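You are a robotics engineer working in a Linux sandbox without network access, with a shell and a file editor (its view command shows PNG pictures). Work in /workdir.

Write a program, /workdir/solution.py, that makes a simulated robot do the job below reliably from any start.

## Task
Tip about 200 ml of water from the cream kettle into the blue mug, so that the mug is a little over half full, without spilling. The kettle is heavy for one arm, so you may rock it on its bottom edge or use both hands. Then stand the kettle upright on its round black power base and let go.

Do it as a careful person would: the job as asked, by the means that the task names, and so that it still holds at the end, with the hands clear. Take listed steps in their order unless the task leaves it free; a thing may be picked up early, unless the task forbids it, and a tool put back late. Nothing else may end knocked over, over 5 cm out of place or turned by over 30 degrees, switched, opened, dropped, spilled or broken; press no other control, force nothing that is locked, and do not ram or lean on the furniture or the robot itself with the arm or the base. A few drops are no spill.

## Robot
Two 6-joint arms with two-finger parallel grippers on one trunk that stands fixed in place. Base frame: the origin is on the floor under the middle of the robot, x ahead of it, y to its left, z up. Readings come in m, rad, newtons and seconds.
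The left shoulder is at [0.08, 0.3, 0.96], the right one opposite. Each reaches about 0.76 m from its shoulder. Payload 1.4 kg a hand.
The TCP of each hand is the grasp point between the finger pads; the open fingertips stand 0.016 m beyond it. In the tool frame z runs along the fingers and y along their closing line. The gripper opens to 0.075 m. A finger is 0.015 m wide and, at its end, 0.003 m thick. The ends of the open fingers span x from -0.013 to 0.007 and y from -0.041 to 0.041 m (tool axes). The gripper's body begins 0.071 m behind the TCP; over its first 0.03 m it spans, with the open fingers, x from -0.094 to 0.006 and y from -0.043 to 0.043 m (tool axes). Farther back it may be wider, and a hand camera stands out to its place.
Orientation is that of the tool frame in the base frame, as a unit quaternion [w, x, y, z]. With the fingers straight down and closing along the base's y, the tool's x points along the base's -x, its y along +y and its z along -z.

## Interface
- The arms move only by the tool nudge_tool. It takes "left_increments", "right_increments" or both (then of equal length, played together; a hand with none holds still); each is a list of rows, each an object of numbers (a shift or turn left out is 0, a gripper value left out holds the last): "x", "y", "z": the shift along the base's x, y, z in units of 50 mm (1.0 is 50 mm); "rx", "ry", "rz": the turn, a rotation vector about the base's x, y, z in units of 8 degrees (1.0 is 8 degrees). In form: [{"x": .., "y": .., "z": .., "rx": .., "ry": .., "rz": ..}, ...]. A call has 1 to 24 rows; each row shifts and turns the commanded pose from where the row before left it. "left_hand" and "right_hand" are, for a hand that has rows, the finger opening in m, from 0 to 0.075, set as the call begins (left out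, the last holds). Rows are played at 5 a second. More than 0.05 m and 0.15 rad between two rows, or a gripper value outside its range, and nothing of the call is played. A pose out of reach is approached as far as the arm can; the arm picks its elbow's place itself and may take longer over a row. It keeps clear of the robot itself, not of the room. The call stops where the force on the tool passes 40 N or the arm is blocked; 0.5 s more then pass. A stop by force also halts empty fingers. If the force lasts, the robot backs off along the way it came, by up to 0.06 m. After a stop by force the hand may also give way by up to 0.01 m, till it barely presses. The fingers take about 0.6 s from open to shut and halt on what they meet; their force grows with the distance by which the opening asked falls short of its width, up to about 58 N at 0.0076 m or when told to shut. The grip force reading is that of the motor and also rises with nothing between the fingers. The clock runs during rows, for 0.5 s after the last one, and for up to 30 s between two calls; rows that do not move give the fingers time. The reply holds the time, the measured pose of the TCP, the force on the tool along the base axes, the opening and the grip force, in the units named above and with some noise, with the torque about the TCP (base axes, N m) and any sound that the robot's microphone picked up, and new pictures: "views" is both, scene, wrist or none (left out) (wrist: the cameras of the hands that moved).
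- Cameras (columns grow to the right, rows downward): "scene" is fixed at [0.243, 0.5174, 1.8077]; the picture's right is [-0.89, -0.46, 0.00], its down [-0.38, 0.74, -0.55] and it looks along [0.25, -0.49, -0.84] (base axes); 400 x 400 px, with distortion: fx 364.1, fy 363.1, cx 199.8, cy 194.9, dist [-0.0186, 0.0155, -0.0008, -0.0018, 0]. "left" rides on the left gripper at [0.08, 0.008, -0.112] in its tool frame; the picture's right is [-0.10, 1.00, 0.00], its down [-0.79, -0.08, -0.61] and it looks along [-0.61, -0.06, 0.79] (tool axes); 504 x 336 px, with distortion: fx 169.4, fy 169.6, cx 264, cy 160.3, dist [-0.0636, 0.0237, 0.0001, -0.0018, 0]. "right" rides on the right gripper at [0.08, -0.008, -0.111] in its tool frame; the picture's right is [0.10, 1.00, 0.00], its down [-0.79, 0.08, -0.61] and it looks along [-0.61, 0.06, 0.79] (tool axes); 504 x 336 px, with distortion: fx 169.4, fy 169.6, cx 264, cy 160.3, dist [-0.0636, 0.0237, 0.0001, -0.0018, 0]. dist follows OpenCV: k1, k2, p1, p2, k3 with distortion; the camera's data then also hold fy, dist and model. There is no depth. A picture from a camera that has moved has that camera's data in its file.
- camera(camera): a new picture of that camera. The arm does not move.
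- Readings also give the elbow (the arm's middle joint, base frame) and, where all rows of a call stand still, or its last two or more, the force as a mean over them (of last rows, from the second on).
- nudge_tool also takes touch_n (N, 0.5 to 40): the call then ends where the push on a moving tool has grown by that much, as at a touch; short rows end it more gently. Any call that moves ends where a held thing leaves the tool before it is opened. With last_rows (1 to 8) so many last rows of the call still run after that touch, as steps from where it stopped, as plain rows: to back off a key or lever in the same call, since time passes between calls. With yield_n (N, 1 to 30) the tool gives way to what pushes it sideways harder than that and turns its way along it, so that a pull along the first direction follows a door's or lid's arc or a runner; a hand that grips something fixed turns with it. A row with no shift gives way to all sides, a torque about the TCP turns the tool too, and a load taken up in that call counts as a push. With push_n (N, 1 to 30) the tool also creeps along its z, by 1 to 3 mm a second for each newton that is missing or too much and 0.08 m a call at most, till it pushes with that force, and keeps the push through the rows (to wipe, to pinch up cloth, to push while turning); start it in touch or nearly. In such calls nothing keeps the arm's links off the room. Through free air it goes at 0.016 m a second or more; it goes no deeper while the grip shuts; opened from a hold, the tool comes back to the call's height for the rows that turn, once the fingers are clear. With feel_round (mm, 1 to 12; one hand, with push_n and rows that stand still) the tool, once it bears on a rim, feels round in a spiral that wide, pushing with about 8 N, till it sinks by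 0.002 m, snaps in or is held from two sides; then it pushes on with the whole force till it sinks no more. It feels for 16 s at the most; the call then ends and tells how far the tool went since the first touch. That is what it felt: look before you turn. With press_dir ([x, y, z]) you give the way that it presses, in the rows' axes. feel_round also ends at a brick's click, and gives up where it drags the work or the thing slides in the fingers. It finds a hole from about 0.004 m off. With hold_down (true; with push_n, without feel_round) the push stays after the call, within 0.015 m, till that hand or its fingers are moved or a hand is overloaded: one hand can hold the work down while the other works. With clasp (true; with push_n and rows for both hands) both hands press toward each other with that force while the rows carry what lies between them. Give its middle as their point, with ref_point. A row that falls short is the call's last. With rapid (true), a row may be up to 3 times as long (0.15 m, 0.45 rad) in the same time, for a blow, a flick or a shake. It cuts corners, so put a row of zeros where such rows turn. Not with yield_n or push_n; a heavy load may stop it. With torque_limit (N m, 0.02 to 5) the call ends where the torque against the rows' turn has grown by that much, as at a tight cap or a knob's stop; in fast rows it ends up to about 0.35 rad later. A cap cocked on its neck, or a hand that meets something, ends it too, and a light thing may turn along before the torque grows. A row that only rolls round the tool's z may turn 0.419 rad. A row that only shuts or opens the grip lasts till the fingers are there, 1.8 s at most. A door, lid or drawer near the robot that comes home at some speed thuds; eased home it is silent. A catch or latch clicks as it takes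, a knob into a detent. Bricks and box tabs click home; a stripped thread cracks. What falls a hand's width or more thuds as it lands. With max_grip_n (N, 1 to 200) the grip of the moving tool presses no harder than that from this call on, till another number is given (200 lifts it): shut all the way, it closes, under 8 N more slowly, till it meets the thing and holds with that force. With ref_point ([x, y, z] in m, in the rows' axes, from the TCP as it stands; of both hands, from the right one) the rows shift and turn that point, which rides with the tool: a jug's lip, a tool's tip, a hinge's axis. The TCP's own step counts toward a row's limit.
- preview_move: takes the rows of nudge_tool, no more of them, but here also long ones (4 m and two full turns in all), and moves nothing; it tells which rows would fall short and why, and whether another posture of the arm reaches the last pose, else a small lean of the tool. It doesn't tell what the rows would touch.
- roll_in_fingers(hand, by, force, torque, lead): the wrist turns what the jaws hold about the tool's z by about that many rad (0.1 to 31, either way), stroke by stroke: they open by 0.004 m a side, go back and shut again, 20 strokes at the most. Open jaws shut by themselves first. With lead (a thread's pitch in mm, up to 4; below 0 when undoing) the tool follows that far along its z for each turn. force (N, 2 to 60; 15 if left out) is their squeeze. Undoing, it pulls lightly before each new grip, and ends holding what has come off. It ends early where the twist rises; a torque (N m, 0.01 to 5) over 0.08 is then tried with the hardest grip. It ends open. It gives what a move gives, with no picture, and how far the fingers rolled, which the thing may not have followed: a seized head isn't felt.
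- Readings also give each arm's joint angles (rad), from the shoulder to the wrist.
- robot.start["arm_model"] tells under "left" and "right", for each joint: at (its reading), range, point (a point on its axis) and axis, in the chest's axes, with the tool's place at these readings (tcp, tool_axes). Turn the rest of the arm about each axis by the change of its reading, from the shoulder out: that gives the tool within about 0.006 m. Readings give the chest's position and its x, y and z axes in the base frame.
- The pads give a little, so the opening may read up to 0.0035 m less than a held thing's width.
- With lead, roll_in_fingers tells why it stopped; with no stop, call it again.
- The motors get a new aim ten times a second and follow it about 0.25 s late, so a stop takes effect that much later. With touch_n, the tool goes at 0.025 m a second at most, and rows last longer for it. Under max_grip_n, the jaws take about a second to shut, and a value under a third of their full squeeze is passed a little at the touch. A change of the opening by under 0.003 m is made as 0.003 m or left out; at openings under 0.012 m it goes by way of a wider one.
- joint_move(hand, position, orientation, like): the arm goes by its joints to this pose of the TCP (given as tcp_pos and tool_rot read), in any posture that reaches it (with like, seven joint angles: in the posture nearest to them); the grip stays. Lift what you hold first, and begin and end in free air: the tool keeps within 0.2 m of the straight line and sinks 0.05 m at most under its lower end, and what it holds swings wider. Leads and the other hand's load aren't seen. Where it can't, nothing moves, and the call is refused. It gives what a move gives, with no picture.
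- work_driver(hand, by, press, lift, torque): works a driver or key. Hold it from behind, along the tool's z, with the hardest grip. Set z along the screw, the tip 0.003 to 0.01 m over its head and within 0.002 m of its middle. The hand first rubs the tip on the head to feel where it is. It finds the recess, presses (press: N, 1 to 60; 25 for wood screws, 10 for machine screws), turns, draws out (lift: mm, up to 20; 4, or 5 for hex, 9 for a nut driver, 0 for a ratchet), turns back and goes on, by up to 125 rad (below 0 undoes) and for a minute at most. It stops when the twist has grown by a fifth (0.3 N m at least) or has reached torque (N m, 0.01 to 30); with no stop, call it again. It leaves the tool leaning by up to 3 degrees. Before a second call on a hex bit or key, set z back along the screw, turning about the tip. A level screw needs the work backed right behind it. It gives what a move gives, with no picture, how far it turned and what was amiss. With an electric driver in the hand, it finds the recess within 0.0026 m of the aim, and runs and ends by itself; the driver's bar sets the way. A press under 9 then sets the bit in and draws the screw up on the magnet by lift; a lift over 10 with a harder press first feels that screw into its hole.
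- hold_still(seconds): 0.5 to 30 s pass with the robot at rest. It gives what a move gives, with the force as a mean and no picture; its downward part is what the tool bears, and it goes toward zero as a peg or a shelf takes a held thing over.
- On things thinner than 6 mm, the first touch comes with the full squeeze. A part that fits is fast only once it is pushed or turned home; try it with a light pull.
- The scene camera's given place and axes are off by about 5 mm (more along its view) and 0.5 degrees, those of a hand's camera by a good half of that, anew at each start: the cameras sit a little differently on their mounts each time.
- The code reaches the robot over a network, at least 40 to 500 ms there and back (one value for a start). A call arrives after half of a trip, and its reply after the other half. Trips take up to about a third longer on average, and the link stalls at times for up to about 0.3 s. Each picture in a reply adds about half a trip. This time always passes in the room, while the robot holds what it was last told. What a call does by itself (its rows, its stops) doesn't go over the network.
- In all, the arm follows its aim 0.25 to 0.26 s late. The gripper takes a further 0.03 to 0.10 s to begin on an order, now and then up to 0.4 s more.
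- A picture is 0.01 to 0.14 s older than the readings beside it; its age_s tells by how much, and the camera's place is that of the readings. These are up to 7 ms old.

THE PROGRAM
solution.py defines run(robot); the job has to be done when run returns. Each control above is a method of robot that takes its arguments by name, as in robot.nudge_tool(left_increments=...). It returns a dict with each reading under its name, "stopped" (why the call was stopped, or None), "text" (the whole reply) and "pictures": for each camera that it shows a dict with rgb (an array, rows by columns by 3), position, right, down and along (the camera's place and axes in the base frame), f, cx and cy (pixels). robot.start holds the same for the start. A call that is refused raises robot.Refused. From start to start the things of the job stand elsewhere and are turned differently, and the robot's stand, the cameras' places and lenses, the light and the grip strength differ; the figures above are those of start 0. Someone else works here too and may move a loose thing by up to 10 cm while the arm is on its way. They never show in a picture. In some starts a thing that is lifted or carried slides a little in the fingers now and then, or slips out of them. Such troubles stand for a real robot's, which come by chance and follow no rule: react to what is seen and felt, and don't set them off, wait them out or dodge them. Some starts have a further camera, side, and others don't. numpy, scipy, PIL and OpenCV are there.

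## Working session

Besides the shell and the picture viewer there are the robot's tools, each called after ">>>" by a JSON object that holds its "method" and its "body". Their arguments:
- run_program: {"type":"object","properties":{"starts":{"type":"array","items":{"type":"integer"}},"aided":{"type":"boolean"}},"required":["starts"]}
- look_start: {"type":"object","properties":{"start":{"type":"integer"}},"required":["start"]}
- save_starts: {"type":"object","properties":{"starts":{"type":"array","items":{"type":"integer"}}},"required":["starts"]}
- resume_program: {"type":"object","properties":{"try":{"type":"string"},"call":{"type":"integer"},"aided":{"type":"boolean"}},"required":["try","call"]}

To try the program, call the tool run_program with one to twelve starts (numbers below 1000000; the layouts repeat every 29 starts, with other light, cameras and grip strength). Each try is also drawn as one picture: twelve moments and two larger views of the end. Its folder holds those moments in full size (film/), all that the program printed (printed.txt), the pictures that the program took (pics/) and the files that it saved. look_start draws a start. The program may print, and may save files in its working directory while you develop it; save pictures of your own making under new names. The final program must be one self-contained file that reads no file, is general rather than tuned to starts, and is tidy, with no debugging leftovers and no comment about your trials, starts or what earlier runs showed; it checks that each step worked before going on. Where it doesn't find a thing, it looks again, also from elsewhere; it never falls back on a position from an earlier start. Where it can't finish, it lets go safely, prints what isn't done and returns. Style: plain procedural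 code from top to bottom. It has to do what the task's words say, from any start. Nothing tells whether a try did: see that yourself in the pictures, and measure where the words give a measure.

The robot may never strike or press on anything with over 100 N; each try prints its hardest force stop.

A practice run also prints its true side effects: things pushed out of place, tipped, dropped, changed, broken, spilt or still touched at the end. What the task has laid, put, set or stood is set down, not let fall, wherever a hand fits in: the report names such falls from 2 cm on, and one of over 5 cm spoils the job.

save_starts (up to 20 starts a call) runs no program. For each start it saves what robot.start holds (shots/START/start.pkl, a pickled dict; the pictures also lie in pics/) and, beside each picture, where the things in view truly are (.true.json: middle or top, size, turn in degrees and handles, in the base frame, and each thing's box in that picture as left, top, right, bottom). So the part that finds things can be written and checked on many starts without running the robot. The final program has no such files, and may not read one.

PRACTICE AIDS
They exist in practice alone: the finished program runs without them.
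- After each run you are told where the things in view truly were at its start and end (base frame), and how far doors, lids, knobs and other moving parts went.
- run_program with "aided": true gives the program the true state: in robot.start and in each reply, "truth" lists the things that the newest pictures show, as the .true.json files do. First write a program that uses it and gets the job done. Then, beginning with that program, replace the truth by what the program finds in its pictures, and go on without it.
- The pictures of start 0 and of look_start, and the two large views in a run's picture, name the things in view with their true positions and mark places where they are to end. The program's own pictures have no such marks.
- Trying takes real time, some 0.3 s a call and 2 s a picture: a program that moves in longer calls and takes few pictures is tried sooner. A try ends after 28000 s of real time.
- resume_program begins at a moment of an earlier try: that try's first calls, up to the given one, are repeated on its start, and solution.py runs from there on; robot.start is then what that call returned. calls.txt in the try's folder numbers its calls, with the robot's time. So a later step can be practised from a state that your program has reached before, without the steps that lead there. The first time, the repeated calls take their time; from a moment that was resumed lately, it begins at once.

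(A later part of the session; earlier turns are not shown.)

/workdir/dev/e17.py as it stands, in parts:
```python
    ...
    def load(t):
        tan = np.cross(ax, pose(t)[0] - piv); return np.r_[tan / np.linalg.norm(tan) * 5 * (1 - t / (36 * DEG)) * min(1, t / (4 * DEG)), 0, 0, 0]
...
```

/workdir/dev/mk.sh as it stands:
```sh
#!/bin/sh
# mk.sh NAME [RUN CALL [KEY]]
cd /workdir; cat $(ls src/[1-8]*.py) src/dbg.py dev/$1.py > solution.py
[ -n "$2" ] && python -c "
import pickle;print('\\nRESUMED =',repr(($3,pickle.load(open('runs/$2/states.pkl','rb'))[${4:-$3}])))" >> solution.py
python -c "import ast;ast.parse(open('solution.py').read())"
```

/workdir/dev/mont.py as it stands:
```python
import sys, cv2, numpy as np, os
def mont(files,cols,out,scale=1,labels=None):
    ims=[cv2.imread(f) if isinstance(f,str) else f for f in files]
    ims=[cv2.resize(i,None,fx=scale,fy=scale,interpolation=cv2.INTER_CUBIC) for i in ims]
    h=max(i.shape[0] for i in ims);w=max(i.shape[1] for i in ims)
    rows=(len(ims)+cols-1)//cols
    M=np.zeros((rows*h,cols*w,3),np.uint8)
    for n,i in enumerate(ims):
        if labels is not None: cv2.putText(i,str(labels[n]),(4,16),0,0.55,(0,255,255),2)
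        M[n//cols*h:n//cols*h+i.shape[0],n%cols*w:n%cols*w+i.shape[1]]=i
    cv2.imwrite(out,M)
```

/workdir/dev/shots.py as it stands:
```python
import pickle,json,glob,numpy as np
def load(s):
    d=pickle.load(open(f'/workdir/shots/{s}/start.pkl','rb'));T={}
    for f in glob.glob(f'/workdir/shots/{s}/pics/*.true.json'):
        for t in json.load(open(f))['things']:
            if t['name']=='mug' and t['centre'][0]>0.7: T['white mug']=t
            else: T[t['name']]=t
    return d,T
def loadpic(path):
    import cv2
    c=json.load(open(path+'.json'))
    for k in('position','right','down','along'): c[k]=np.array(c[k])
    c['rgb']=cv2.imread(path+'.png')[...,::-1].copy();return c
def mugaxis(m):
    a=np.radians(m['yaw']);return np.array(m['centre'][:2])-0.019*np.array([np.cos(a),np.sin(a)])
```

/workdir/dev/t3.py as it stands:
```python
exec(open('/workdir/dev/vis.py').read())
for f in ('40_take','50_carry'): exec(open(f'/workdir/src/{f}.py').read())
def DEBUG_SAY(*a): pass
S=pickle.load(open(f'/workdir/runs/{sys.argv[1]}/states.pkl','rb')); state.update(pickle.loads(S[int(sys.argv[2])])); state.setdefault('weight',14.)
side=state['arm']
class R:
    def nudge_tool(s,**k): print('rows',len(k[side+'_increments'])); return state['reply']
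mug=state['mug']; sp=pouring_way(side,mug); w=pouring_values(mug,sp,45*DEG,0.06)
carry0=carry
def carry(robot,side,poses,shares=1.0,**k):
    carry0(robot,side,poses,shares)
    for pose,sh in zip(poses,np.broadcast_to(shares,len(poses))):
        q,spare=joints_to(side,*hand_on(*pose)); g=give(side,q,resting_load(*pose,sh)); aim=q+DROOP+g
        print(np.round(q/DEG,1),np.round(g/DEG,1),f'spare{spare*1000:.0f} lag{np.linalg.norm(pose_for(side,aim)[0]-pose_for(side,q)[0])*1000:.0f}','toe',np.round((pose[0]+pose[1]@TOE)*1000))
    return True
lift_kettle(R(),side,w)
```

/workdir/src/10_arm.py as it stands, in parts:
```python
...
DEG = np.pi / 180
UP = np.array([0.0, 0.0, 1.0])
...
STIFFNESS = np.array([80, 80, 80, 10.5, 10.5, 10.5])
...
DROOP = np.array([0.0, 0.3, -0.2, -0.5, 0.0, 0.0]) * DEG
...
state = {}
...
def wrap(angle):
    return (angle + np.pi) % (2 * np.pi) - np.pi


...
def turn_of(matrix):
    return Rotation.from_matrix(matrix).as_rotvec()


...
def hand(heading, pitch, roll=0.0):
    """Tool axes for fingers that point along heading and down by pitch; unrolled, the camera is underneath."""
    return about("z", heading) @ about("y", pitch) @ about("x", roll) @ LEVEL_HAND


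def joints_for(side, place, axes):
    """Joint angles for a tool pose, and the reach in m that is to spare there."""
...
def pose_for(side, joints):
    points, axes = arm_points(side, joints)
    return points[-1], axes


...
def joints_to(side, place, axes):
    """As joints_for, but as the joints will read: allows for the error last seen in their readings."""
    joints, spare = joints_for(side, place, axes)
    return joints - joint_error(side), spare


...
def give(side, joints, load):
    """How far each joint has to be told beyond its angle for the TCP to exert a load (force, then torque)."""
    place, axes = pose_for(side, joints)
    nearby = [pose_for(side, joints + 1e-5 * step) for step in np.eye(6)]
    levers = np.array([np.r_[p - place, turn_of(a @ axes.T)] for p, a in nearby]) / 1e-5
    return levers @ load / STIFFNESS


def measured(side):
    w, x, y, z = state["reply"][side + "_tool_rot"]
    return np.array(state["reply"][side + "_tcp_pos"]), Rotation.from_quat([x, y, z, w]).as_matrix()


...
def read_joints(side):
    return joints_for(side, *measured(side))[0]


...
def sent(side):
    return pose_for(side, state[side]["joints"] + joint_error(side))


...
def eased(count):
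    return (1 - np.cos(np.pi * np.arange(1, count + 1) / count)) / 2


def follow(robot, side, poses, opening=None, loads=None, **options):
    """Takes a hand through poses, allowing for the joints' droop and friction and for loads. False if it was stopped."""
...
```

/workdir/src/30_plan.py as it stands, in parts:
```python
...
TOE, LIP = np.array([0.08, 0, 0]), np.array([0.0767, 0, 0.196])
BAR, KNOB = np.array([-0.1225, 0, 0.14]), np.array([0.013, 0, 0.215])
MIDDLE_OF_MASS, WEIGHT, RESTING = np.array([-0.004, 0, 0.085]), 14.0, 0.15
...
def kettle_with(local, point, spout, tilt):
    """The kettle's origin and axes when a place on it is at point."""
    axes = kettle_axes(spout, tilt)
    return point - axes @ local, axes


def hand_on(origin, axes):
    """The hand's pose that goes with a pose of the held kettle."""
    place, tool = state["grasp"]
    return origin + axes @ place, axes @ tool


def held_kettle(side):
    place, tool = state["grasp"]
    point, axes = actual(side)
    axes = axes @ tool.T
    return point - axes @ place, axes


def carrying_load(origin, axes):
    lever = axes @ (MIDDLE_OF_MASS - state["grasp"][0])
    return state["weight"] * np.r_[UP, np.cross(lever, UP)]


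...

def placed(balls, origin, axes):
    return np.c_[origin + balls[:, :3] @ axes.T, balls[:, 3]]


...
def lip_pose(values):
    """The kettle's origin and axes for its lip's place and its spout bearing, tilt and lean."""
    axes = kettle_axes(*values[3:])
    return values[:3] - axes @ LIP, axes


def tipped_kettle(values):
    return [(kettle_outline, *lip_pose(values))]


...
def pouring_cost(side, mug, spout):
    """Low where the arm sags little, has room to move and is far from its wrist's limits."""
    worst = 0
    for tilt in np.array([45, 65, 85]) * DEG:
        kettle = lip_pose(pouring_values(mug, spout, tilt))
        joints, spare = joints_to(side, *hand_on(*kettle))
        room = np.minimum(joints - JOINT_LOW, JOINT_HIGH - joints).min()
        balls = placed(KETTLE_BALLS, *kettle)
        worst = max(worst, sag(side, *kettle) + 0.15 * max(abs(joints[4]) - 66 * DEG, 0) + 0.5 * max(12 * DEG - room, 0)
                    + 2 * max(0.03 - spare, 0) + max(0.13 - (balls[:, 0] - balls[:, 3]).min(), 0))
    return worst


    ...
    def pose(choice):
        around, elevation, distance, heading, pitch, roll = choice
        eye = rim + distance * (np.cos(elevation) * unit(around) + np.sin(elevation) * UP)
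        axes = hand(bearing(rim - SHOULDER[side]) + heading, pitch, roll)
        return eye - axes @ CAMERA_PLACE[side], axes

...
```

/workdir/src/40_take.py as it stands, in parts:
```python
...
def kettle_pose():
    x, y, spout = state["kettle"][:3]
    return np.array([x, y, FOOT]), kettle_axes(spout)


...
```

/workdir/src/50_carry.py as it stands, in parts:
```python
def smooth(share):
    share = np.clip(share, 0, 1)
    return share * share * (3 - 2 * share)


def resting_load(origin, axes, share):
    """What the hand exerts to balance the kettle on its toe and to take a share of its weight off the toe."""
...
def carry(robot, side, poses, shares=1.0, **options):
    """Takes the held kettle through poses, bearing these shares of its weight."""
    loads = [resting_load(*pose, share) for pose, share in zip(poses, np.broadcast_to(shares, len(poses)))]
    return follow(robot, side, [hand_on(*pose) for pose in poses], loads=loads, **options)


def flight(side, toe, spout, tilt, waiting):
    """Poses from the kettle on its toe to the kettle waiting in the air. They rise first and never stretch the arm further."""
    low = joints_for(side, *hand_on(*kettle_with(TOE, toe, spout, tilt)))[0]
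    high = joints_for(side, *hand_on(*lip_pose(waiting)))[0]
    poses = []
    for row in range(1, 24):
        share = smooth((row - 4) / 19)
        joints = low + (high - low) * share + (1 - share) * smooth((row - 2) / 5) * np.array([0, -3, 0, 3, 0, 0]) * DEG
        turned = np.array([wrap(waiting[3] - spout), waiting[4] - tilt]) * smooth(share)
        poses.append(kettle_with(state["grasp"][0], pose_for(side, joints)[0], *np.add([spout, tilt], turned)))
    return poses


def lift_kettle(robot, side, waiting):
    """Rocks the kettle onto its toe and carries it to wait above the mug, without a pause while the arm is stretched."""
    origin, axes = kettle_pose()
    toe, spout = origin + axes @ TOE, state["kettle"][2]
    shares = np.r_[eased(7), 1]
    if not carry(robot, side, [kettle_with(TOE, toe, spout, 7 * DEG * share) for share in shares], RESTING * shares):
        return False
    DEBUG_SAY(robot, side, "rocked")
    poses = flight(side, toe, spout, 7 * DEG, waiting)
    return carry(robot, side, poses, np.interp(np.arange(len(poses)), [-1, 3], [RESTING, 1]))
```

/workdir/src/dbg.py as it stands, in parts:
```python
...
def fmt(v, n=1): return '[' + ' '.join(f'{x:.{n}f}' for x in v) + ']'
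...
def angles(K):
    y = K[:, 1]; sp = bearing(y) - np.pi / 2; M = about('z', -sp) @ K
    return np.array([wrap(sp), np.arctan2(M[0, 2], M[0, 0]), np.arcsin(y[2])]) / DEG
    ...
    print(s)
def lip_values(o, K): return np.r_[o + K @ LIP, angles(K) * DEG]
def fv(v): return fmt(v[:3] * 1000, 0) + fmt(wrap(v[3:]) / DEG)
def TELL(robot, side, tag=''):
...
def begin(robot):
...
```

```bash
cd /workdir && ls runs/036_start6 runs/037_start6 | head -20; cat > dev/fr2.py <<'EOF'
exec(open('/workdir/dev/vis.py').read())
np.set_printoptions(precision=2,suppress=True,linewidth=170)
for run in sys.argv[1:]:
    S=pickle.load(open(f'/workdir/runs/{run}/states.pkl','rb')); last=None
    for k in sorted(S):
        st=S[k]; st=pickle.loads(st) if isinstance(st,bytes) else st
        if 'reply' not in st: print(k,st.keys()); break
        state.update(st); r=st['reply']; side='left'; state['weight']=14
        q=read_joints(side)
        if last is not None and np.abs(q-last).max()<0.01: continue
        F=np.r_[r['left_force'],r['left_moment']]
        tau=-give(side,q,F)*STIFFNESS
        qt=joints_for(side,*st[side]['told'])[0]
        p,R=measured(side); K=R@state['grasp'][1].T
        print(k,np.round(q/DEG).astype(int),'tau',tau,'e*k',(qt-q)*STIFFNESS,'model',give(side,q,carrying_load(p,K))*STIFFNESS,F[:3])
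        last=q
EOF
python dev/fr2.py 036_start6 047_start10 044_start10
```

```text
runs/036_start6:
calls.txt
film
film.png
log.pkl
pics
printed.txt
solution.py
states.pkl

runs/037_start6:
calls.txt
film
film.png
log.pkl
pics
printed.txt
solution.py
states.pklTraceback (most recent call last):
  File "/workdir/dev/fr2.py", line 14, in <module>
    p,R=measured(side); K=R@state['grasp'][1].T
                            ~~~~~^^^^^^^^^
KeyError: 'grasp'
```

```bash
cd /workdir && python - <<'EOF'
s=open('dev/fr2.py').read()
s=s.replace("state['weight']=14","state['weight']=14; state.setdefault('grasp',(BAR,hand(-85*DEG,-5*DEG)))").replace("if 'reply' not in st: print(k,st.keys()); break","if 'reply' not in st: print(k,st.keys()); break")
open('dev/fr2.py','w').write(s)
EOF
python dev/fr2.py 036_start6 047_start10 044_start10; python -c "
import pickle
L=pickle.load(open('/workdir/runs/036_start6/log.pkl','rb')); print(type(L),len(L)); print(str(L[1])[:600])"
```

```text
24 [-27  53  77 -54   4  -4] tau [-0.85  1.29  0.09  0.46 -0.33  0.32] e*k [-0.91 -1.13 -2.46  1.35  0.28  0.49] model [-0.   -9.72 -6.76 -3.6  -0.41  1.48] [-4.7  3.7  1.3]
25 [-20  51  71 -47   0 -24] tau [ 2.24 -3.1  -2.12 -1.1   0.37 -0.28] e*k [ 1.82 -4.64 -2.82  1.05  0.26 -0.25] model [ 0.   -9.9  -7.04 -3.68 -0.25  0.88] [-0.8 -3.6 -4.4]
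27 [-10 -58 135   0 -52 -64] tau [ 0.03 -2.48 -4.4  -1.8  -0.01 -0.03] e*k [  3.39  -1.49 -11.3   -0.94  -0.54   0.47] model [ 0.   -2.47 -5.61 -2.45  0.48 -0.11] [  2.   -4.1 -10.2]
28 [ -9 -59 135   0 -52 -64] tau [ 0.03 -2.08 -4.58 -1.96  0.26 -0.03] e*k [  2.77   0.16 -11.41  -1.07  -0.49   0.55] model [-0.   -2.39 -5.57 -2.44  0.49 -0.12] [  0.4  -1.6 -11.4]
32 [ -4 -59 149 -11 -55 -73] tau [ 0.39 -2.68 -7.51 -2.85  0.9  -0.48] e*k [  2.31   1.25 -12.59  -1.17  -0.64   0.07] model [-0.   -2.23 -5.41 -1.99  0.44 -0.5 ] [ -2.7  -0.3 -19.7]
35 [ -1 -54 149 -16 -58 -80] tau [ 0.54 -2.77 -6.92 -2.24  0.72 -0.82] e*k [  1.59   1.35 -11.82  -0.72  -0.62  -0.08] model [-0.   -2.14 -5.13 -1.64  0.47 -0.74] [ -0.8  -3.1 -18.9]
75 [-27  55  66 -36 -17  -4] tau [-0.33  0.89  0.03  0.17 -0.02  0.53] e*k [-0.34  1.   -0.69  0.08 -0.15  0.42] model [ -0.   -10.3   -7.29  -3.91  -0.07   1.59] [-3.7  2.6  0.8]
77 [-24  56  59 -29 -17 -11] tau [ 1.68 -2.92 -3.28 -1.46  0.8   0.28] e*k [ 1.52 -2.5  -4.05 -1.24  0.26  0.1 ] model [  0.   -10.36  -7.3   -3.83  -0.04   1.4 ] [-10.    2.8  -5.3]
78 [-24  54  60 -25 -18  -9] tau [ 0.82 -0.8  -2.07 -0.87  0.72 -0.28] e*k [  14.36 -121.49   69.5     3.89   -8.72   -6.95] model [  0.   -10.25  -7.25  -3.78  -0.01   1.43] [-10.8   4.7  -2.6]
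75 [-27  55  66 -36 -17  -4] tau [-0.33  0.89  0.03  0.17 -0.02  0.53] e*k [-0.34  1.   -0.69  0.08 -0.15  0.42] model [ -0.   -10.3   -7.29  -3.91  -0.07   1.59] [-3.7  2.6  0.8]
77 [-23  58  51 -22 -19 -17] tau [ 2.17 -3.1  -3.36 -1.59  1.03  0.31] e*k [ 1.81 -2.   -3.91 -1.09  0.18  0.06] model [ -0.   -10.42  -7.29  -3.77  -0.02   1.23] [-11.2   2.5  -6. ]
78 [-23  56  47 -10 -21 -17] tau [ 1.73 -1.74 -2.94 -1.82  1.05  0.09] e*k [  11.74 -124.34   88.13    1.18   -8.22   -5.51] model [  0.   -10.22  -7.15  -3.61   0.01   1.17] [-14.3   4.7  -4.6]
<class 'list'> 5
('hop', 'left', (array([0.18894787, 0.12628187, 1.2448839 ]), array([[-0.65763596,  0.64101097,  0.39575231],
       [-0.33583312,  0.22078633, -0.91567981],
       [-0.6743375 , -0.7350907 ,  0.07007568]])), (array([0.16961682, 0.12686189, 1.28717166]), array([[-0.46970738,  0.78447407,  0.40493877],
       [-0.44865519,  0.18292197, -0.87478459],
       [-0.76031802, -0.59257066,  0.26603856]])), {'stopped': None, 'text': "clock: 46.8\nleft_tcp_pos: [0.1946, 0.1207, 1.227]\nleft_tool_rot: [0.405, 0.051, 0.652, -0.639]\nleft_force: [0.4, -1.6, -11.4]\nleft_moment: [-0.21, 0.33, 0.11]\nleft_gr
```

```bash
cd /workdir && python - <<'EOF'
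s=open('src/50_carry.py').read()
a=s.index('    poses = []'); b=s.index('def lift_kettle')
s=s[:a]+'''    poses = []
    for row in range(1, 24):
        share = smooth((row - 7) / 16)
        joints = low + (high - low) * share + (1 - share) * smooth((row - 2) / 7) * np.array([0, -12, 0, 12, 0, 0]) * DEG
        turned = np.array([wrap(waiting[3] - spout), waiting[4] - tilt]) * share
        poses.append(kettle_with(state["grasp"][0], pose_for(side, joints)[0], *np.add([spout, tilt], turned)))
    return poses


'''+s[b:]
open('src/50_carry.py','w').write(s)
EOF
python dev/t3.py 044_start10 76 | tail -24; sh dev/mk.sh e27 043_start10 74
```

```text
rows 1
[-24.7  55.5  58.9 -29.  -17.8 -11.4] [  0.9  -3.6  -2.6 -10.1   1.6   3.1] spare38 lag109 toe [821.  64. 876.]
[-24.7  55.5  58.9 -29.  -17.8 -11.4] [  0.6  -4.9  -3.5 -13.7   1.    4.6] spare38 lag145 toe [821.  64. 876.]
[-24.7  54.9  58.9 -28.3 -17.8 -11.4] [  0.3  -6.1  -4.3 -17.2   0.4   6.1] spare38 lag182 toe [820.  65. 881.]
[-24.7  53.1  58.9 -26.6 -17.8 -11.4] [  0.   -7.4  -5.2 -20.8  -0.2   7.6] spare38 lag218 toe [817.  66. 895.]
[-24.7  50.8  58.9 -24.2 -17.8 -11.4] [  0.   -7.3  -5.2 -20.8  -0.2   7.6] spare38 lag217 toe [812.  68. 914.]
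[-24.7  48.2  58.9 -21.7 -17.8 -11.4] [  0.   -7.2  -5.3 -20.8  -0.2   7.6] spare38 lag216 toe [806.  71. 934.]
[-24.7  45.9  58.9 -19.3 -17.8 -11.4] [  0.   -7.2  -5.3 -20.8  -0.2   7.6] spare38 lag215 toe [800.  74. 953.]
[-24.6  43.4  59.5 -17.4 -18.3 -11.9] [  0.   -7.1  -5.3 -20.8  -0.2   7.5] spare39 lag213 toe [792.  76. 968.]
[-24.3  40.3  61.4 -16.1 -19.7 -13.2] [  0.   -7.   -5.3 -20.8  -0.2   7.4] spare43 lag210 toe [781.  75. 978.]
[-23.8  36.7  64.2 -15.1 -22.  -15.2] [ -0.   -6.8  -5.3 -20.8  -0.1   7.1] spare48 lag205 toe [765.  72. 986.]
[-23.1  31.9  67.9 -13.8 -24.9 -17.7] [  0.   -6.6  -5.2 -20.7  -0.    6.7] spare55 lag197 toe [743.  69. 995.]
[-22.4  26.3  72.3 -12.3 -28.4 -20.7] [ -0.   -6.4  -5.2 -20.4   0.1   6.2] spare64 lag187 toe [ 714.   66. 1005.]
[-21.5  20.1  77.1 -10.5 -32.3 -24. ] [ -0.   -6.   -5.1 -20.    0.1   5.6] spare75 lag175 toe [ 677.   64. 1013.]
[-20.6  13.4  82.2  -8.5 -36.5 -27.4] [  0.   -5.7  -5.  -19.4   0.2   5. ] spare88 lag160 toe [ 635.   62. 1020.]
[-19.6   6.5  87.4  -6.3 -40.9 -30.9] [ -0.   -5.2  -4.9 -18.5   0.2   4.4] spare101 lag144 toe [ 587.   62. 1025.]
[-18.6  -0.4  92.6  -4.1 -45.4 -34.3] [ -0.   -4.8  -4.8 -17.6   0.2   3.7] spare115 lag128 toe [ 537.   63. 1026.]
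[-17.7  -7.   97.4  -1.8 -49.7 -37.4] [  0.   -4.3  -4.6 -16.5   0.2   3. ] spare129 lag111 toe [ 485.   65. 1026.]
[-16.8 -13.2 101.9   0.6 -53.8 -40.2] [ -0.   -3.8  -4.5 -15.3   0.1   2.4] spare143 lag97 toe [ 436.   68. 1023.]
[-16.  -18.7 105.8   2.8 -57.5 -42.6] [  0.   -3.4  -4.3 -14.2   0.    1.8] spare155 lag84 toe [ 391.   72. 1019.]
[-15.4 -23.3 109.    4.8 -60.6 -44.5] [  0.   -3.1  -4.1 -13.2  -0.1   1.4] spare166 lag74 toe [ 353.   76. 1014.]
[-14.9 -26.9 111.4   6.4 -63.  -45.9] [ -0.   -2.8  -4.  -12.4  -0.2   1. ] spare174 lag66 toe [ 324.   79. 1009.]
[-14.6 -29.1 113.    7.5 -64.6 -46.8] [  0.   -2.6  -3.9 -11.9  -0.3   0.7] spare179 lag62 toe [ 305.   81. 1006.]
[-14.4 -29.9 113.5   7.9 -65.1 -47.1] [ -0.   -2.6  -3.9 -11.7  -0.3   0.6] spare181 lag60 toe [ 299.   82. 1005.]
```

```bash
cd /workdir && python - <<'EOF'
s=open('src/50_carry.py').read()
a=s.index('def flight')
s=s[:a]+'''def flight(side, toe, spout, tilt, waiting):
    """Poses and shares of the weight, for one call, from the kettle on its toe to a place on the way to waiting.

    The stretched arm sags too far to pause, so it takes up the weight, rises by the shoulder alone and is drawn in till it can."""
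    low = joints_for(side, *hand_on(*kettle_with(TOE, toe, spout, tilt)))[0]
    high = joints_for(side, *hand_on(*lip_pose(waiting)))[0]
    turned, poses, shares, aims = np.array([wrap(waiting[3] - spout), waiting[4] - tilt]), [], [], []
    for stage in np.linspace(0, 3, 300):
        drawn = np.clip(stage - 2, 0, 1) ** 1.5
        joints = low + (high - low) * drawn + (1 - drawn) * smooth((stage - 0.6) / 1.9) * np.array([0, -14, 0, 14, 0, 0]) * DEG
        poses.append(kettle_with(state["grasp"][0], pose_for(side, joints)[0], *(drawn * turned + [spout, tilt])))
        shares.append(np.interp(stage, [0, 1], [RESTING, 1]))
        aims.append(hand_on(*poses[-1])[0] + sag(side, poses[-1], resting_load(*poses[-1], shares[-1])))
        if drawn > 0.5 and np.linalg.norm(aims[-1] - hand_on(*poses[-1])[0]) < 0.085:
            break
    slowness = np.interp(np.arange(len(aims) - 1), [80, 100, 150, 180], [1, 1.8, 1.8, 1])
    length = np.r_[0, np.cumsum(np.linalg.norm(np.diff(aims, axis=0), axis=1) * slowness)]
    times = np.r_[0, np.cumsum(np.minimum(np.arange(22, 0, -1), 4))]
    picks = np.minimum(np.searchsorted(length, length[-1] * times / times[-1]), len(aims) - 1)
    return [poses[pick] for pick in picks], np.array(shares)[picks]


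def swing_kettle(robot, side, goal, pace=1.0):
    """Carries the kettle through the air to these values of lip and angles."""
    start = lip_values(*held_kettle(side, sent))
    way = np.r_[goal[:3] - start[:3], wrap(goal[3:] - start[3:])]
    count = int(max(np.linalg.norm(way[:3]) / 0.015, np.abs(way[3:]).max() / (2 * DEG)) / pace) + 2
    return carry(robot, side, [lip_pose(start + way * share) for share in np.r_[eased(count), 1]])


def lift_kettle(robot, side, waiting):
    """Rocks the kettle onto its toe, lifts it and carries it to wait above the mug."""
    origin, axes = kettle_pose()
    toe, spout, shares = origin + axes @ TOE, state["kettle"][2], np.r_[eased(7), 1]
    if not carry(robot, side, [kettle_with(TOE, toe, spout, 8 * DEG * share) for share in shares], RESTING * shares):
        return False
    DEBUG_SAY(robot, side, "rocked")
    return carry(robot, side, *flight(side, toe, spout, 8 * DEG, waiting)) and swing_kettle(robot, side, waiting)
'''
open('src/50_carry.py','w').write(s)
s=open('src/30_plan.py').read()
a=s.index('def held_kettle'); b=s.index('def placed')
s=s[:a]+'''def held_kettle(side, hand_pose=actual):
    place, tool = state["grasp"]
    point, axes = hand_pose(side)
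    axes = axes @ tool.T
    return point - axes @ place, axes


def carrying_load(origin, axes):
    lever = axes @ (MIDDLE_OF_MASS - state["grasp"][0])
    return state["weight"] * np.r_[UP, np.cross(lever, UP)]


def sag(side, kettle, load):
    """The way from the hand to its command when it holds the kettle in this pose."""
    joints = joints_to(side, *hand_on(*kettle))[0]
    return pose_for(side, joints + give(side, joints, load) + DROOP)[0] - pose_for(side, joints)[0]


'''+s[b:]
s=s.replace("worst = max(worst, sag(side, *kettle) + 0.15 * max(abs(joints[4]) - 66 * DEG, 0) + 0.5 * max(12 * DEG - room, 0)\n                    + 2","worst = max(worst, np.linalg.norm(sag(side, kettle, carrying_load(*kettle))) + 0.15 * max(abs(joints[4]) - 66 * DEG, 0)\n                    + 0.5 * max(12 * DEG - room, 0) + 2")
s=s.replace('''def tipped_kettle''','''def lip_values(origin, axes):
    return np.r_[origin + axes @ LIP, Rotation.from_matrix(axes).as_euler("ZXY")[[0, 2, 1]]]


def tipped_kettle''')
open('src/30_plan.py','w').write(s)
s=open('src/dbg.py').read()
s=s.replace("def lip_values(o, K): return np.r_[o + K @ LIP, angles(K) * DEG]\n","")
open('src/dbg.py','w').write(s)
EOF
python dev/t3.py 044_start10 76 | tail -34 | cut -c1-130; sh dev/mk.sh e27 043_start10 74
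```

```text
[-24.4  55.7  57.7 -27.8 -18.  -12.4] [ 1.2 -2.3 -1.7 -6.4  2.2  1.6] spare36 lag73 toe [821.  64. 876.]
rows 23
[-24.4  55.7  57.7 -27.8 -18.  -12.4] [ 1.2 -2.3 -1.7 -6.4  2.2  1.6] spare36 lag73 toe [821.  64. 876.]
[-24.4  55.7  57.7 -27.8 -18.  -12.4] [ 0.9 -3.4 -2.4 -9.5  1.7  2.8] spare36 lag102 toe [821.  64. 876.]
[-24.4  55.7  57.7 -27.8 -18.  -12.4] [  0.7  -4.5  -3.2 -12.5   1.2   4. ] spare36 lag133 toe [821.  64. 876.]
[-24.4  55.7  57.7 -27.8 -18.  -12.4] [  0.4  -5.5  -3.9 -15.3   0.7   5.2] spare36 lag162 toe [821.  64. 876.]
[-24.4  55.2  57.7 -27.4 -18.  -12.4] [  0.2  -6.4  -4.6 -18.1   0.2   6.3] spare36 lag190 toe [820.  64. 880.]
[-24.4  54.6  57.7 -26.7 -18.  -12.4] [  0.1  -7.   -5.  -19.8  -0.1   7.1] spare36 lag208 toe [819.  65. 885.]
[-24.4  53.5  57.7 -25.6 -18.  -12.4] [  0.   -7.4  -5.2 -20.8  -0.2   7.5] spare36 lag218 toe [817.  66. 894.]
[-24.4  51.4  57.7 -23.5 -18.  -12.4] [  0.   -7.3  -5.2 -20.8  -0.2   7.5] spare36 lag217 toe [813.  68. 911.]
[-24.4  49.2  57.7 -21.3 -18.  -12.4] [ -0.   -7.3  -5.3 -20.8  -0.2   7.5] spare36 lag216 toe [808.  71. 928.]
[-24.4  46.7  57.7 -18.8 -18.  -12.4] [  0.   -7.2  -5.3 -20.8  -0.2   7.5] spare36 lag215 toe [801.  74. 948.]
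[-24.2  42.3  58.7 -15.4 -18.8 -13.1] [  0.   -7.   -5.3 -20.8  -0.2   7.4] spare38 lag211 toe [787.  77. 975.]
[-23.6  36.3  62.9 -13.2 -22.  -15.9] [ -0.   -6.8  -5.2 -20.7  -0.1   6.9] spare45 lag204 toe [762.  74. 992.]
[-22.7  29.7  67.8 -11.3 -25.8 -19.1] [ -0.   -6.5  -5.2 -20.6   0.    6.4] spare55 lag194 toe [ 731.   71. 1007.]
[-21.8  22.9  73.1  -9.4 -29.9 -22.5] [ -0.   -6.2  -5.2 -20.2   0.1   5.9] spare66 lag181 toe [ 694.   68. 1017.]
[-21.   17.   77.7  -7.8 -33.6 -25.6] [ -0.   -5.9  -5.1 -19.7   0.2   5.3] spare77 lag169 toe [ 658.   66. 1024.]
[-20.2  10.7  82.8  -6.2 -37.7 -28.8] [  0.   -5.5  -5.  -19.1   0.2   4.8] spare89 lag155 toe [ 616.   64. 1028.]
[-19.3   4.8  87.4  -4.5 -41.6 -31.7] [  0.   -5.1  -4.9 -18.4   0.2   4.2] spare101 lag141 toe [ 575.   64. 1031.]
[-18.6  -0.5  91.6  -3.  -45.1 -34.3] [ -0.   -4.8  -4.8 -17.6   0.2   3.7] spare112 lag128 toe [ 536.   64. 1031.]
[-17.8  -6.   95.8  -1.2 -48.8 -36.9] [ -0.   -4.4  -4.6 -16.7   0.2   3.1] spare125 lag114 toe [ 493.   66. 1030.]
[-17.  -11.8 100.2   0.7 -52.6 -39.6] [ -0.   -4.   -4.5 -15.6   0.1   2.5] spare138 lag100 toe [ 448.   68. 1027.]
[-16.5 -15.7 103.1   2.1 -55.3 -41.3] [ -0.   -3.7  -4.4 -14.9   0.1   2.1] spare147 lag91 toe [ 416.   70. 1023.]
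[-16.2 -17.7 104.6   2.8 -56.6 -42.2] [ -0.   -3.5  -4.3 -14.4   0.    1.9] spare151 lag86 toe [ 400.   72. 1021.]
[-16.  -18.7 105.3   3.2 -57.3 -42.6] [  0.   -3.4  -4.3 -14.2   0.    1.8] spare154 lag84 toe [ 392.   72. 1020.]
rows 8
[-16.  -19.2 105.8   3.3 -57.7 -42.9] [ -0.   -3.4  -4.3 -14.1   0.    1.8] spare155 lag83 toe [ 387.   73. 1020.]
[-15.7 -20.9 107.1   3.9 -58.8 -43.5] [ -0.   -3.3  -4.2 -13.8  -0.    1.6] spare159 lag79 toe [ 374.   74. 1017.]
[-15.4 -23.2 108.9   4.7 -60.3 -44.4] [  0.   -3.1  -4.1 -13.3  -0.1   1.4] spare165 lag74 toe [ 355.   76. 1014.]
[-15.1 -25.7 110.7   5.8 -62.1 -45.4] [ -0.   -2.9  -4.1 -12.7  -0.2   1.1] spare171 lag69 toe [ 335.   78. 1011.]
[-14.7 -27.9 112.2   6.9 -63.6 -46.3] [  0.   -2.7  -4.  -12.2  -0.2   0.9] spare176 lag64 toe [ 316.   80. 1008.]
[-14.5 -29.4 113.2   7.6 -64.7 -46.9] [ -0.   -2.6  -3.9 -11.8  -0.3   0.7] spare180 lag61 toe [ 303.   81. 1006.]
[-14.4 -29.9 113.5   7.9 -65.1 -47.1] [ -0.   -2.6  -3.9 -11.7  -0.3   0.6] spare181 lag60 toe [ 299.   82. 1005.]
[-14.4 -29.9 113.5   7.9 -65.1 -47.1] [ -0.   -2.6  -3.9 -11.7  -0.3   0.6] spare181 lag60 toe [ 299.   82. 1005.]
```

>>> {"method": "resume_program", "body": {"try": "043_start10", "call": 74, "aided": true}}

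```text
start 10: the program ran to its end; ended at 176 s after 4 calls; force stops 0; side effects: kettle is still touched; picture: runs/048_start10/film.png
truly, at the start (base frame, m): kettle middle [0.76, -0.013, 0.974], turned -90.0 degrees; mug middle [0.448, 0.079, 0.907], turned -61.0 degrees; kettle base middle [0.76, 0.018, 0.871], turned -90.0 degrees; bench tuner power key middle [0.564, -0.296, 0.882], slid to -0.0 (shut 0.0, open 0.002); bench tuner middle [0.56, -0.25, 0.87], turned -90.0 degrees; ukulele g string middle [0.428, -0.328, 0.929], slid to -0.0 (shut 0.0, open 0.003); ukulele c string middle [0.417, -0.328, 0.929], slid to -0.0 (shut 0.0, open 0.003); ukulele e string middle [0.405, -0.327, 0.929], slid to -0.0 (shut 0.0, open 0.003); ukulele a string middle [0.394, -0.327, 0.929], slid to -0.0 (shut 0.0, open 0.003); ukulele middle [0.41, -0.341, 0.894], turned 178.0 degrees; metronome tempo knob middle [0.622, -0.26, 0.896], turned to 135.0 degrees (shut 0.0, open 270.0); metronome run knob middle [0.622, -0.2, 0.896], turned to 0.0 degrees (shut 0.0, open 90.0); metronome rod middle [0.641, -0.23, 0.99], turned to -0.0 degrees (shut -30.0, open 30.0); metronome middle [0.678, -0.23, 0.965], turned -90.0 degrees; parts scale tare key middle [0.64, -0.455, 0.884], slid to -0.0 (shut 0.0, open 0.002); foam windscreen middle [0.54, -0.53, 0.889]
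truly, at the end (base frame, m): kettle middle [0.745, 0.002, 0.983], turned -137.0 degrees; mug middle [0.448, 0.079, 0.907], turned -61.0 degrees; kettle base middle [0.76, 0.018, 0.871], turned -90.0 degrees; kettle lid middle [0.774, 0.024, 1.081], turned to -0.0 degrees (shut 0.0, open 82.0); kettle switch middle [0.655, 0.054, 0.913], turned to 0.0 degrees (shut 0.0, open 14.0); metronome rod middle [0.641, -0.231, 0.99], turned to 0.5 degrees (shut -30.0, open 30.0); metronome middle [0.678, -0.23, 0.965], turned -90.0 degrees; metronome run knob middle [0.622, -0.2, 0.896], turned to 0.0 degrees (shut 0.0, open 90.0); cleaning sponge middle [0.56, 0.08, 0.875]; ukulele a peg middle [0.362, -0.527, 0.898], turned to 0.0 degrees (shut -180.0, open 180.0); ukulele a string middle [0.394, -0.327, 0.929], slid to -0.0 (shut 0.0, open 0.003); metronome tempo knob middle [0.622, -0.26, 0.896], turned to 135.0 degrees (shut 0.0, open 270.0); ukulele e string middle [0.405, -0.327, 0.929], slid to -0.0 (shut 0.0, open 0.003); ukulele e peg middle [0.36, -0.563, 0.898], turned to 0.0 degrees (shut -180.0, open 180.0); ukulele c string middle [0.417, -0.328, 0.929], slid to -0.0 (shut 0.0, open 0.003); ukulele g string middle [0.428, -0.328, 0.929], slid to -0.0 (shut 0.0, open 0.003)
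truly, parts that move: bench tuner power key slides from 0 (shut) to 2 (open) mm: -0 at the start, -0 to -0 on the way, -0 at the end; ukulele g string slides from 0 (shut) to 3 (open) mm: -0 at the start, -0 to -0 on the way, -0 at the end; ukulele c string slides from 0 (shut) to 3 (open) mm: -0 at the start, -0 to -0 on the way, -0 at the end; ukulele e string slides from 0 (shut) to 3 (open) mm: -0 at the start, -0 to -0 on the way, -0 at the end; ukulele a string slides from 0 (shut) to 3 (open) mm: -0 at the start, -0 to -0 on the way, -0 at the end; metronome tempo knob turns from 0 (shut) to 270 (open) degrees: 135 at the start, 135 to 135 on the way, 135 at the end; metronome run knob turns from 0 (shut) to 90 (open) degrees: 0 at the start, 0 to 0 on the way, 0 at the end; metronome rod turns from -30 (shut) to 30 (open) degrees: -0 at the start, -0 to 0.5 on the way, 0.5 at the end
start #76 t170 e[2 1 1] r[-2 1 1] w25.1 lag7 F[-4 3 1] K[0.758 0.012] y-137 t0 B[0.760 0.017] y-90
    true [42.6 -0.2 0.0] true-held [-4 3 -1][0.5 0.4 -0.4] toe [-4 1 -1]
rocked #77 t173 e[3 3 -10] r[1 0 1] w24.2 lag76 F[-9 2 -6] K[0.772 0.024] y-137 t5 B[0.760 0.018] y-90
The left arm was stopped: stopped in row 10 (left hand): the arm was blocked; the commanded pose is now the measured
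```

```bash
cd /workdir && cat > dev/fr3.py <<'EOF'
exec(open('/workdir/dev/vis.py').read())
np.set_printoptions(precision=1,suppress=True,linewidth=170)
for run in sys.argv[1:]:
    S=pickle.load(open(f'/workdir/runs/{run}/states.pkl','rb'))
    for k in (77,78):
        state.update(pickle.loads(S[k])); r=state['reply']; side='left'; q=read_joints(side)
        qc=q-give(side,q,np.r_[r['left_force'],r['left_moment']]); qt=joints_for(side,*state[side]['told'])[0]
        print(run,k,'q',q/DEG,'cmd by force',qc/DEG,pose_for(side,qc)[0]*1000,'tcp',measured(side)[0]*1000, qt/DEG if k==77 else '')
print(r['text'][-700:])
EOF
python dev/fr3.py 046_start10 048_start10; for f in 031 032 033 034 035; do echo $f; cat runs/${f}_start6/printed.txt | cut -c1-170 | tail -7; done
```

```text
046_start10 77 q [-24.5  56.1  58.7 -28.1 -17.5 -10.7] cmd by force [-23.3  53.9  56.7 -35.2 -14.2  -9.4] [ 702.9  -29.3 1102.1] tcp [ 690.5  -50.5 1029.5] [-23.3  54.1  56.3 -35.4 -16.  -10.1]
046_start10 78 q [-24.7  55.   58.1 -23.5 -18.2  -9.1] cmd by force [-23.7  54.6  56.8 -27.7 -14.1 -10.4] [ 702.1  -33.8 1061. ] tcp [ 685.7  -51.6 1028.7] 
048_start10 77 q [-24.2  56.3  57.7 -27.3 -17.5 -11.5] cmd by force [-23.   54.1  55.4 -34.9 -12.9 -10.2] [ 707.5  -23.  1111.1] tcp [ 692.7  -48.7 1031.9] [-23.   54.4  55.2 -34.1 -16.2 -11.2]
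048_start10 78 q [-24.4  54.7  58.  -23.  -18.5  -9.7] cmd by force [-23.4  54.4  56.8 -26.8 -14.4 -11.1] [ 702.2  -31.5 1060.3] tcp [ 685.7  -49.6 1031.7] 
left_joint angles: [0.426, 0.956, 0.0, 1.007, -0.4, 1.246, 0.173]
left_elbow: [0.2749, 0.2029, 1.1121]
right_tcp_pos: [0.2817, -0.4561, 1.1206]
right_tool_rot: [0.33, 0.286, 0.894, -0.105]
right_force: [0.3, -0.4, 1.0]
right_moment: [0.0, 0.0, 0.0]
right_grip_width: 0.075
right_gripper_force: 0.1
right_joint angles: [-0.614, -0.353, 0.0, 1.649, 1.138, 1.573, 0.003]
right_elbow: [0.0018, -0.2591, 1.2081]
left joints allow a turn about the tool's z of: [2.094, -1.745]
chest position: [0.0001, 0.0001, 0.9599]
chest axes: [[1.0, 0.0002, -0.0001], [-0.0002, 1.0, 0.0], [0.0001, 0.0, 1.0]]
stops so far: 1
stopped in row 10 (left hand): the arm was blocked; the commanded pose is now the measured one
031
call 25
spare -0.01897840483459734
The left arm was stopped: stopped in row 9 (left hand): the force on the tool passed its limit at 40 N (the readings are from after the stop); the commanded pose is now t
hop lag=0 e=[-0 0 0] r=[0 0 -0] tilt=53.4 mid=[0.763 0.174 1.032] true=[0.767, 0.176, 1.018] t53 low=0.864 w=22.0 F=[-10 1 -3]
call 27
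The left arm was stopped: stopped in row 10 (left hand): the arm was blocked; the commanded pose is now the measured one
zero lag=0 e=[0 -0 0] r=[-0 0 0] tilt=68.4 mid=[0.469 0.177 1.035] true=[0.487, 0.173, 1.022] t66 low=0.875 w=22.0 F=[1 -0 -11]
032
rocked lag=32 e=[2 1 -3] r=[-0 -4 0] tilt=23.8 mid=[0.761 0.115 1.011] true=[0.757, 0.116, 1.005] t23 low=0.872 w=22.0 F=[7 -6 -3]
spare [47 45 43 41 39 41 46 56 68 82 96 108 119 127 140 151 160 165 167 167]
The left arm was stopped: stopped in row 20 (left hand): the arm was blocked; the commanded pose is now the measured one
hop lag=0 e=[0 -0 0] r=[0 0 0] tilt=52.2 mid=[0.490 0.190 1.011] true=[0.502, 0.186, 1.002] t53 low=0.845 w=22.0 F=[1 -2 -11]
call 28
033
   got [-0.2 7.7 4.7 1.5 -3.3 -9.5] model [-0.0 -4.0 -4.2 -4.6 8.6 3.2] call 30
t35 lag=79 e=[14 -2 -7] r=[-3 5 3] tilt=40.3 mid=[0.410 0.098 1.124] true=[0.426, 0.094, 1.123] t38 low=0.977 w=22.0 F=[8 0 -14]
   got [-0.4 6.6 6.7 -0.7 -3.1 -7.8] model [-0.0 -3.7 -3.9 -4.0 7.9 1.2] call 32
t45 lag=74 e=[12 -1 -9] r=[-3 5 3] tilt=49.8 mid=[0.393 0.099 1.117] true=[0.41, 0.093, 1.114] t47 low=0.966 w=22.0 F=[0 0 -18]
   got [-0.3 5.6 7.6 -2.2 -2.1 -5.7] model [-0.0 -3.5 -3.7 -3.3 7.0 -0.8] call 34
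t55 lag=69 e=[8 -1 -10] r=[-3 4 3] tilt=59.5 mid=[0.373 0.098 1.114] true=[0.391, 0.093, 1.108] t57 low=0.959 w=22.0 F=[-6 -1 -18]
   got [-0.4 4.1 8.4 -2.4 -1.0 -3.1] model [-0.0 -3.2 -3.5 -2.7 5.8 -2.9] call 36
034
[20, 0, 0] moved [19.0 -1.0 -0.3] lag 89 None
[20, 0, 0] moved [20.8 -0.3 -3.6] lag 93 None
[20, 0, 0] moved [21.3 0.6 -1.7] lag 95 None
[20, 0, 0] moved [22.5 0.1 -3.9] lag 99 None
[20, 0, 0] moved [21.9 0.1 -2.3] lag 102 None
[20, 0, 0] moved [22.4 -0.5 -2.6] lag 105 None
[20, 0, 0] moved [25.0 0.6 -3.9] lag 110 None
035
[160, 0, 20] 0 moved [160 -1 2] lag 98 [-29 9 93] None
[5, 0, 3] 6 moved [13 0 -17] lag 119 [-37 8 112] None
[5, 0, 3] 6 moved [19 1 -93] lag 215 [-51 8 209] stopped in row 2 (left hand): the arm was blocked; the commanded pose is now the measured one
```

```bash
cd /workdir && cat > dev/e28.py <<'EOF'
def run(robot):
    robot = begin(robot); side = state['arm']
    for F in (-13, -15, -17, -19, -21):
        p, R = sent(side); told = state[side]['told']; q = state[side]['joints']
        aim = pose_for(side, q + DROOP + give(side, q, np.r_[0, 0, F, 0, 0, 0]))
        ok = follow(robot, side, [(p, R)] * 22, loads=[np.r_[0, 0, F * s, 0, 0, 0] for s in np.interp(np.arange(1, 23), [0, 8, 13, 21], [0, 1, 1, 0])])
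        DEBUG_SAY(robot, side, f'F{F} lag {np.linalg.norm(aim[0] - p) * 1000:.0f} ang {np.linalg.norm(turn_of(aim[1] @ R.T)) / DEG:.0f}')
        if not ok: break
EOF
sh dev/mk.sh e28 043_start10 74
```

```text
(no output)
```

>>> {"method": "resume_program", "body": {"try": "043_start10", "call": 74}}

```text
start 10: the program ran to its end; ended at 195 s after 5 calls; force stops 0; side effects: kettle is still touched; picture: runs/049_start10/film.png
truly, at the start (base frame, m): kettle middle [0.76, -0.013, 0.974], turned -90.0 degrees; mug middle [0.448, 0.079, 0.907], turned -61.0 degrees; kettle base middle [0.76, 0.018, 0.871], turned -90.0 degrees; bench tuner power key middle [0.564, -0.296, 0.882], slid to -0.0 (shut 0.0, open 0.002); bench tuner middle [0.56, -0.25, 0.87], turned -90.0 degrees; ukulele g string middle [0.428, -0.328, 0.929], slid to -0.0 (shut 0.0, open 0.003); ukulele c string middle [0.417, -0.328, 0.929], slid to -0.0 (shut 0.0, open 0.003); ukulele e string middle [0.405, -0.327, 0.929], slid to -0.0 (shut 0.0, open 0.003); ukulele a string middle [0.394, -0.327, 0.929], slid to -0.0 (shut 0.0, open 0.003); ukulele middle [0.41, -0.341, 0.894], turned 178.0 degrees; metronome tempo knob middle [0.622, -0.26, 0.896], turned to 135.0 degrees (shut 0.0, open 270.0); metronome run knob middle [0.622, -0.2, 0.896], turned to 0.0 degrees (shut 0.0, open 90.0); metronome rod middle [0.641, -0.23, 0.99], turned to -0.0 degrees (shut -30.0, open 30.0); metronome middle [0.678, -0.23, 0.965], turned -90.0 degrees; parts scale tare key middle [0.64, -0.455, 0.884], slid to -0.0 (shut 0.0, open 0.002); foam windscreen middle [0.54, -0.53, 0.889]
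truly, at the end (base frame, m): kettle middle [0.734, -0.011, 0.975], turned -136.0 degrees; mug middle [0.448, 0.079, 0.907], turned -61.0 degrees; kettle base middle [0.76, 0.017, 0.872], turned -90.0 degrees; kettle lid middle [0.753, 0.006, 1.076], turned to -0.0 degrees (shut 0.0, open 82.0); metronome rod middle [0.641, -0.231, 0.99], turned to 0.5 degrees (shut -30.0, open 30.0); kettle switch middle [0.651, 0.044, 0.899], turned to 0.0 degrees (shut 0.0, open 14.0); metronome run knob middle [0.622, -0.2, 0.896], turned to 0.0 degrees (shut 0.0, open 90.0); metronome middle [0.678, -0.23, 0.965], turned -90.0 degrees; metronome tempo knob middle [0.622, -0.26, 0.896], turned to 135.0 degrees (shut 0.0, open 270.0); cleaning sponge middle [0.56, 0.08, 0.875]; ukulele a peg middle [0.362, -0.527, 0.898], turned to 0.0 degrees (shut -180.0, open 180.0); ukulele a string middle [0.394, -0.327, 0.929], slid to -0.0 (shut 0.0, open 0.003); bench tuner middle [0.56, -0.25, 0.87], turned -90.0 degrees; ukulele e string middle [0.405, -0.327, 0.929], slid to -0.0 (shut 0.0, open 0.003); ukulele e peg middle [0.36, -0.563, 0.898], turned to 0.0 degrees (shut -180.0, open 180.0); ukulele c string middle [0.417, -0.328, 0.929], slid to -0.0 (shut 0.0, open 0.003)
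truly, parts that move: bench tuner power key slides from 0 (shut) to 2 (open) mm: -0 at the start, -0 to -0 on the way, -0 at the end; ukulele g string slides from 0 (shut) to 3 (open) mm: -0 at the start, -0 to -0 on the way, -0 at the end; ukulele c string slides from 0 (shut) to 3 (open) mm: -0 at the start, -0 to -0 on the way, -0 at the end; ukulele e string slides from 0 (shut) to 3 (open) mm: -0 at the start, -0 to -0 on the way, -0 at the end; ukulele a string slides from 0 (shut) to 3 (open) mm: -0 at the start, -0 to -0 on the way, -0 at the end; metronome tempo knob turns from 0 (shut) to 270 (open) degrees: 135 at the start, 135 to 135 on the way, 135 at the end; metronome run knob turns from 0 (shut) to 90 (open) degrees: 0 at the start, 0 to 0 on the way, 0 at the end; metronome rod turns from -30 (shut) to 30 (open) degrees: -0 at the start, -0 to 0.5 on the way, 0.5 at the end
F-13 lag 183 ang 28 #75 t175 e[1 -2 -2] r[-2 1 0] w23.0 lag4 F[-4 2 0]
F-15 lag 210 ang 32 #76 t180 e[0 -2 -2] r[-2 1 1] w23.0 lag4 F[-0 0 0]
F-17 lag 236 ang 36 #77 t185 e[1 -2 -2] r[-2 1 1] w23.0 lag3 F[-5 2 0]
F-19 lag 262 ang 41 #78 t190 e[1 -2 -2] r[-2 1 1] w23.0 lag3 F[-3 2 0]
F-21 lag 287 ang 45 #79 t195 e[1 -2 -2] r[-2 1 1] w23.0 lag3 F[-4 2 0]
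```

```bash
cd /workdir && cat > dev/e28.py <<'EOF'
def run(robot):
    robot = begin(robot); side = state['arm']
    origin, axes = kettle_pose()
    toe, spout, shares = origin + axes @ TOE, state["kettle"][2], np.r_[eased(7), 1]
    carry(robot, side, [kettle_with(TOE, toe, spout, 8 * DEG * share) for share in shares], RESTING * shares)
    P = kettle_with(TOE, toe, spout, 8 * DEG)
    for top in (0.7, 0.8, 0.9, 1.0, 1.1, 1.2, 1.3, 1.45):
        ok = carry(robot, side, [P] * 23, np.interp(np.arange(1, 24), [0, 6, 15, 22], [RESTING, top, top, RESTING]))
        q = read_joints(side); r = state['reply']; qc = q - give(side, q, np.r_[r['left_force'], r['left_moment']])
        DEBUG_SAY(robot, side, f'top {top} q{fmt(q / DEG)}')
        if not ok: print(fmt(qc / DEG), pose_for(side, qc)[0]); break
EOF
sh dev/mk.sh e28 043_start10 74; cat dev/e20.py | head -20
```

```text
def run(robot):
    robot = begin(robot); side = 'left'
    def raw(d, rz=0, n=2):
        p = measured(side)[0]
        r = state['reply'] = robot.nudge_tool(left_increments=[dict(zip(('x', 'y', 'z', 'rz'), np.r_[np.array(d) / 50 / n, rz / 8 / n].tolist()))] * n)
        state[side]['told'] = (state[side]['told'][0] + np.array(d) / 1000, about('z', rz * DEG) @ state[side]['told'][1])
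        print(d, rz, 'moved', fmt((measured(side)[0] - p) * 1000, 0), f'lag {lag_now(side):.0f}', fmt((state[side]['told'][0] - measured(side)[0]) * 1000, 0), r['stopped'])
        return not r['stopped']
    if not raw([160, 0, 20], 0, 8): return
    for k in range(8):
        if not raw([5, 0, 3], 6): return
    for k in range(8):
        if not raw([15, 0, 3], 0): return
```

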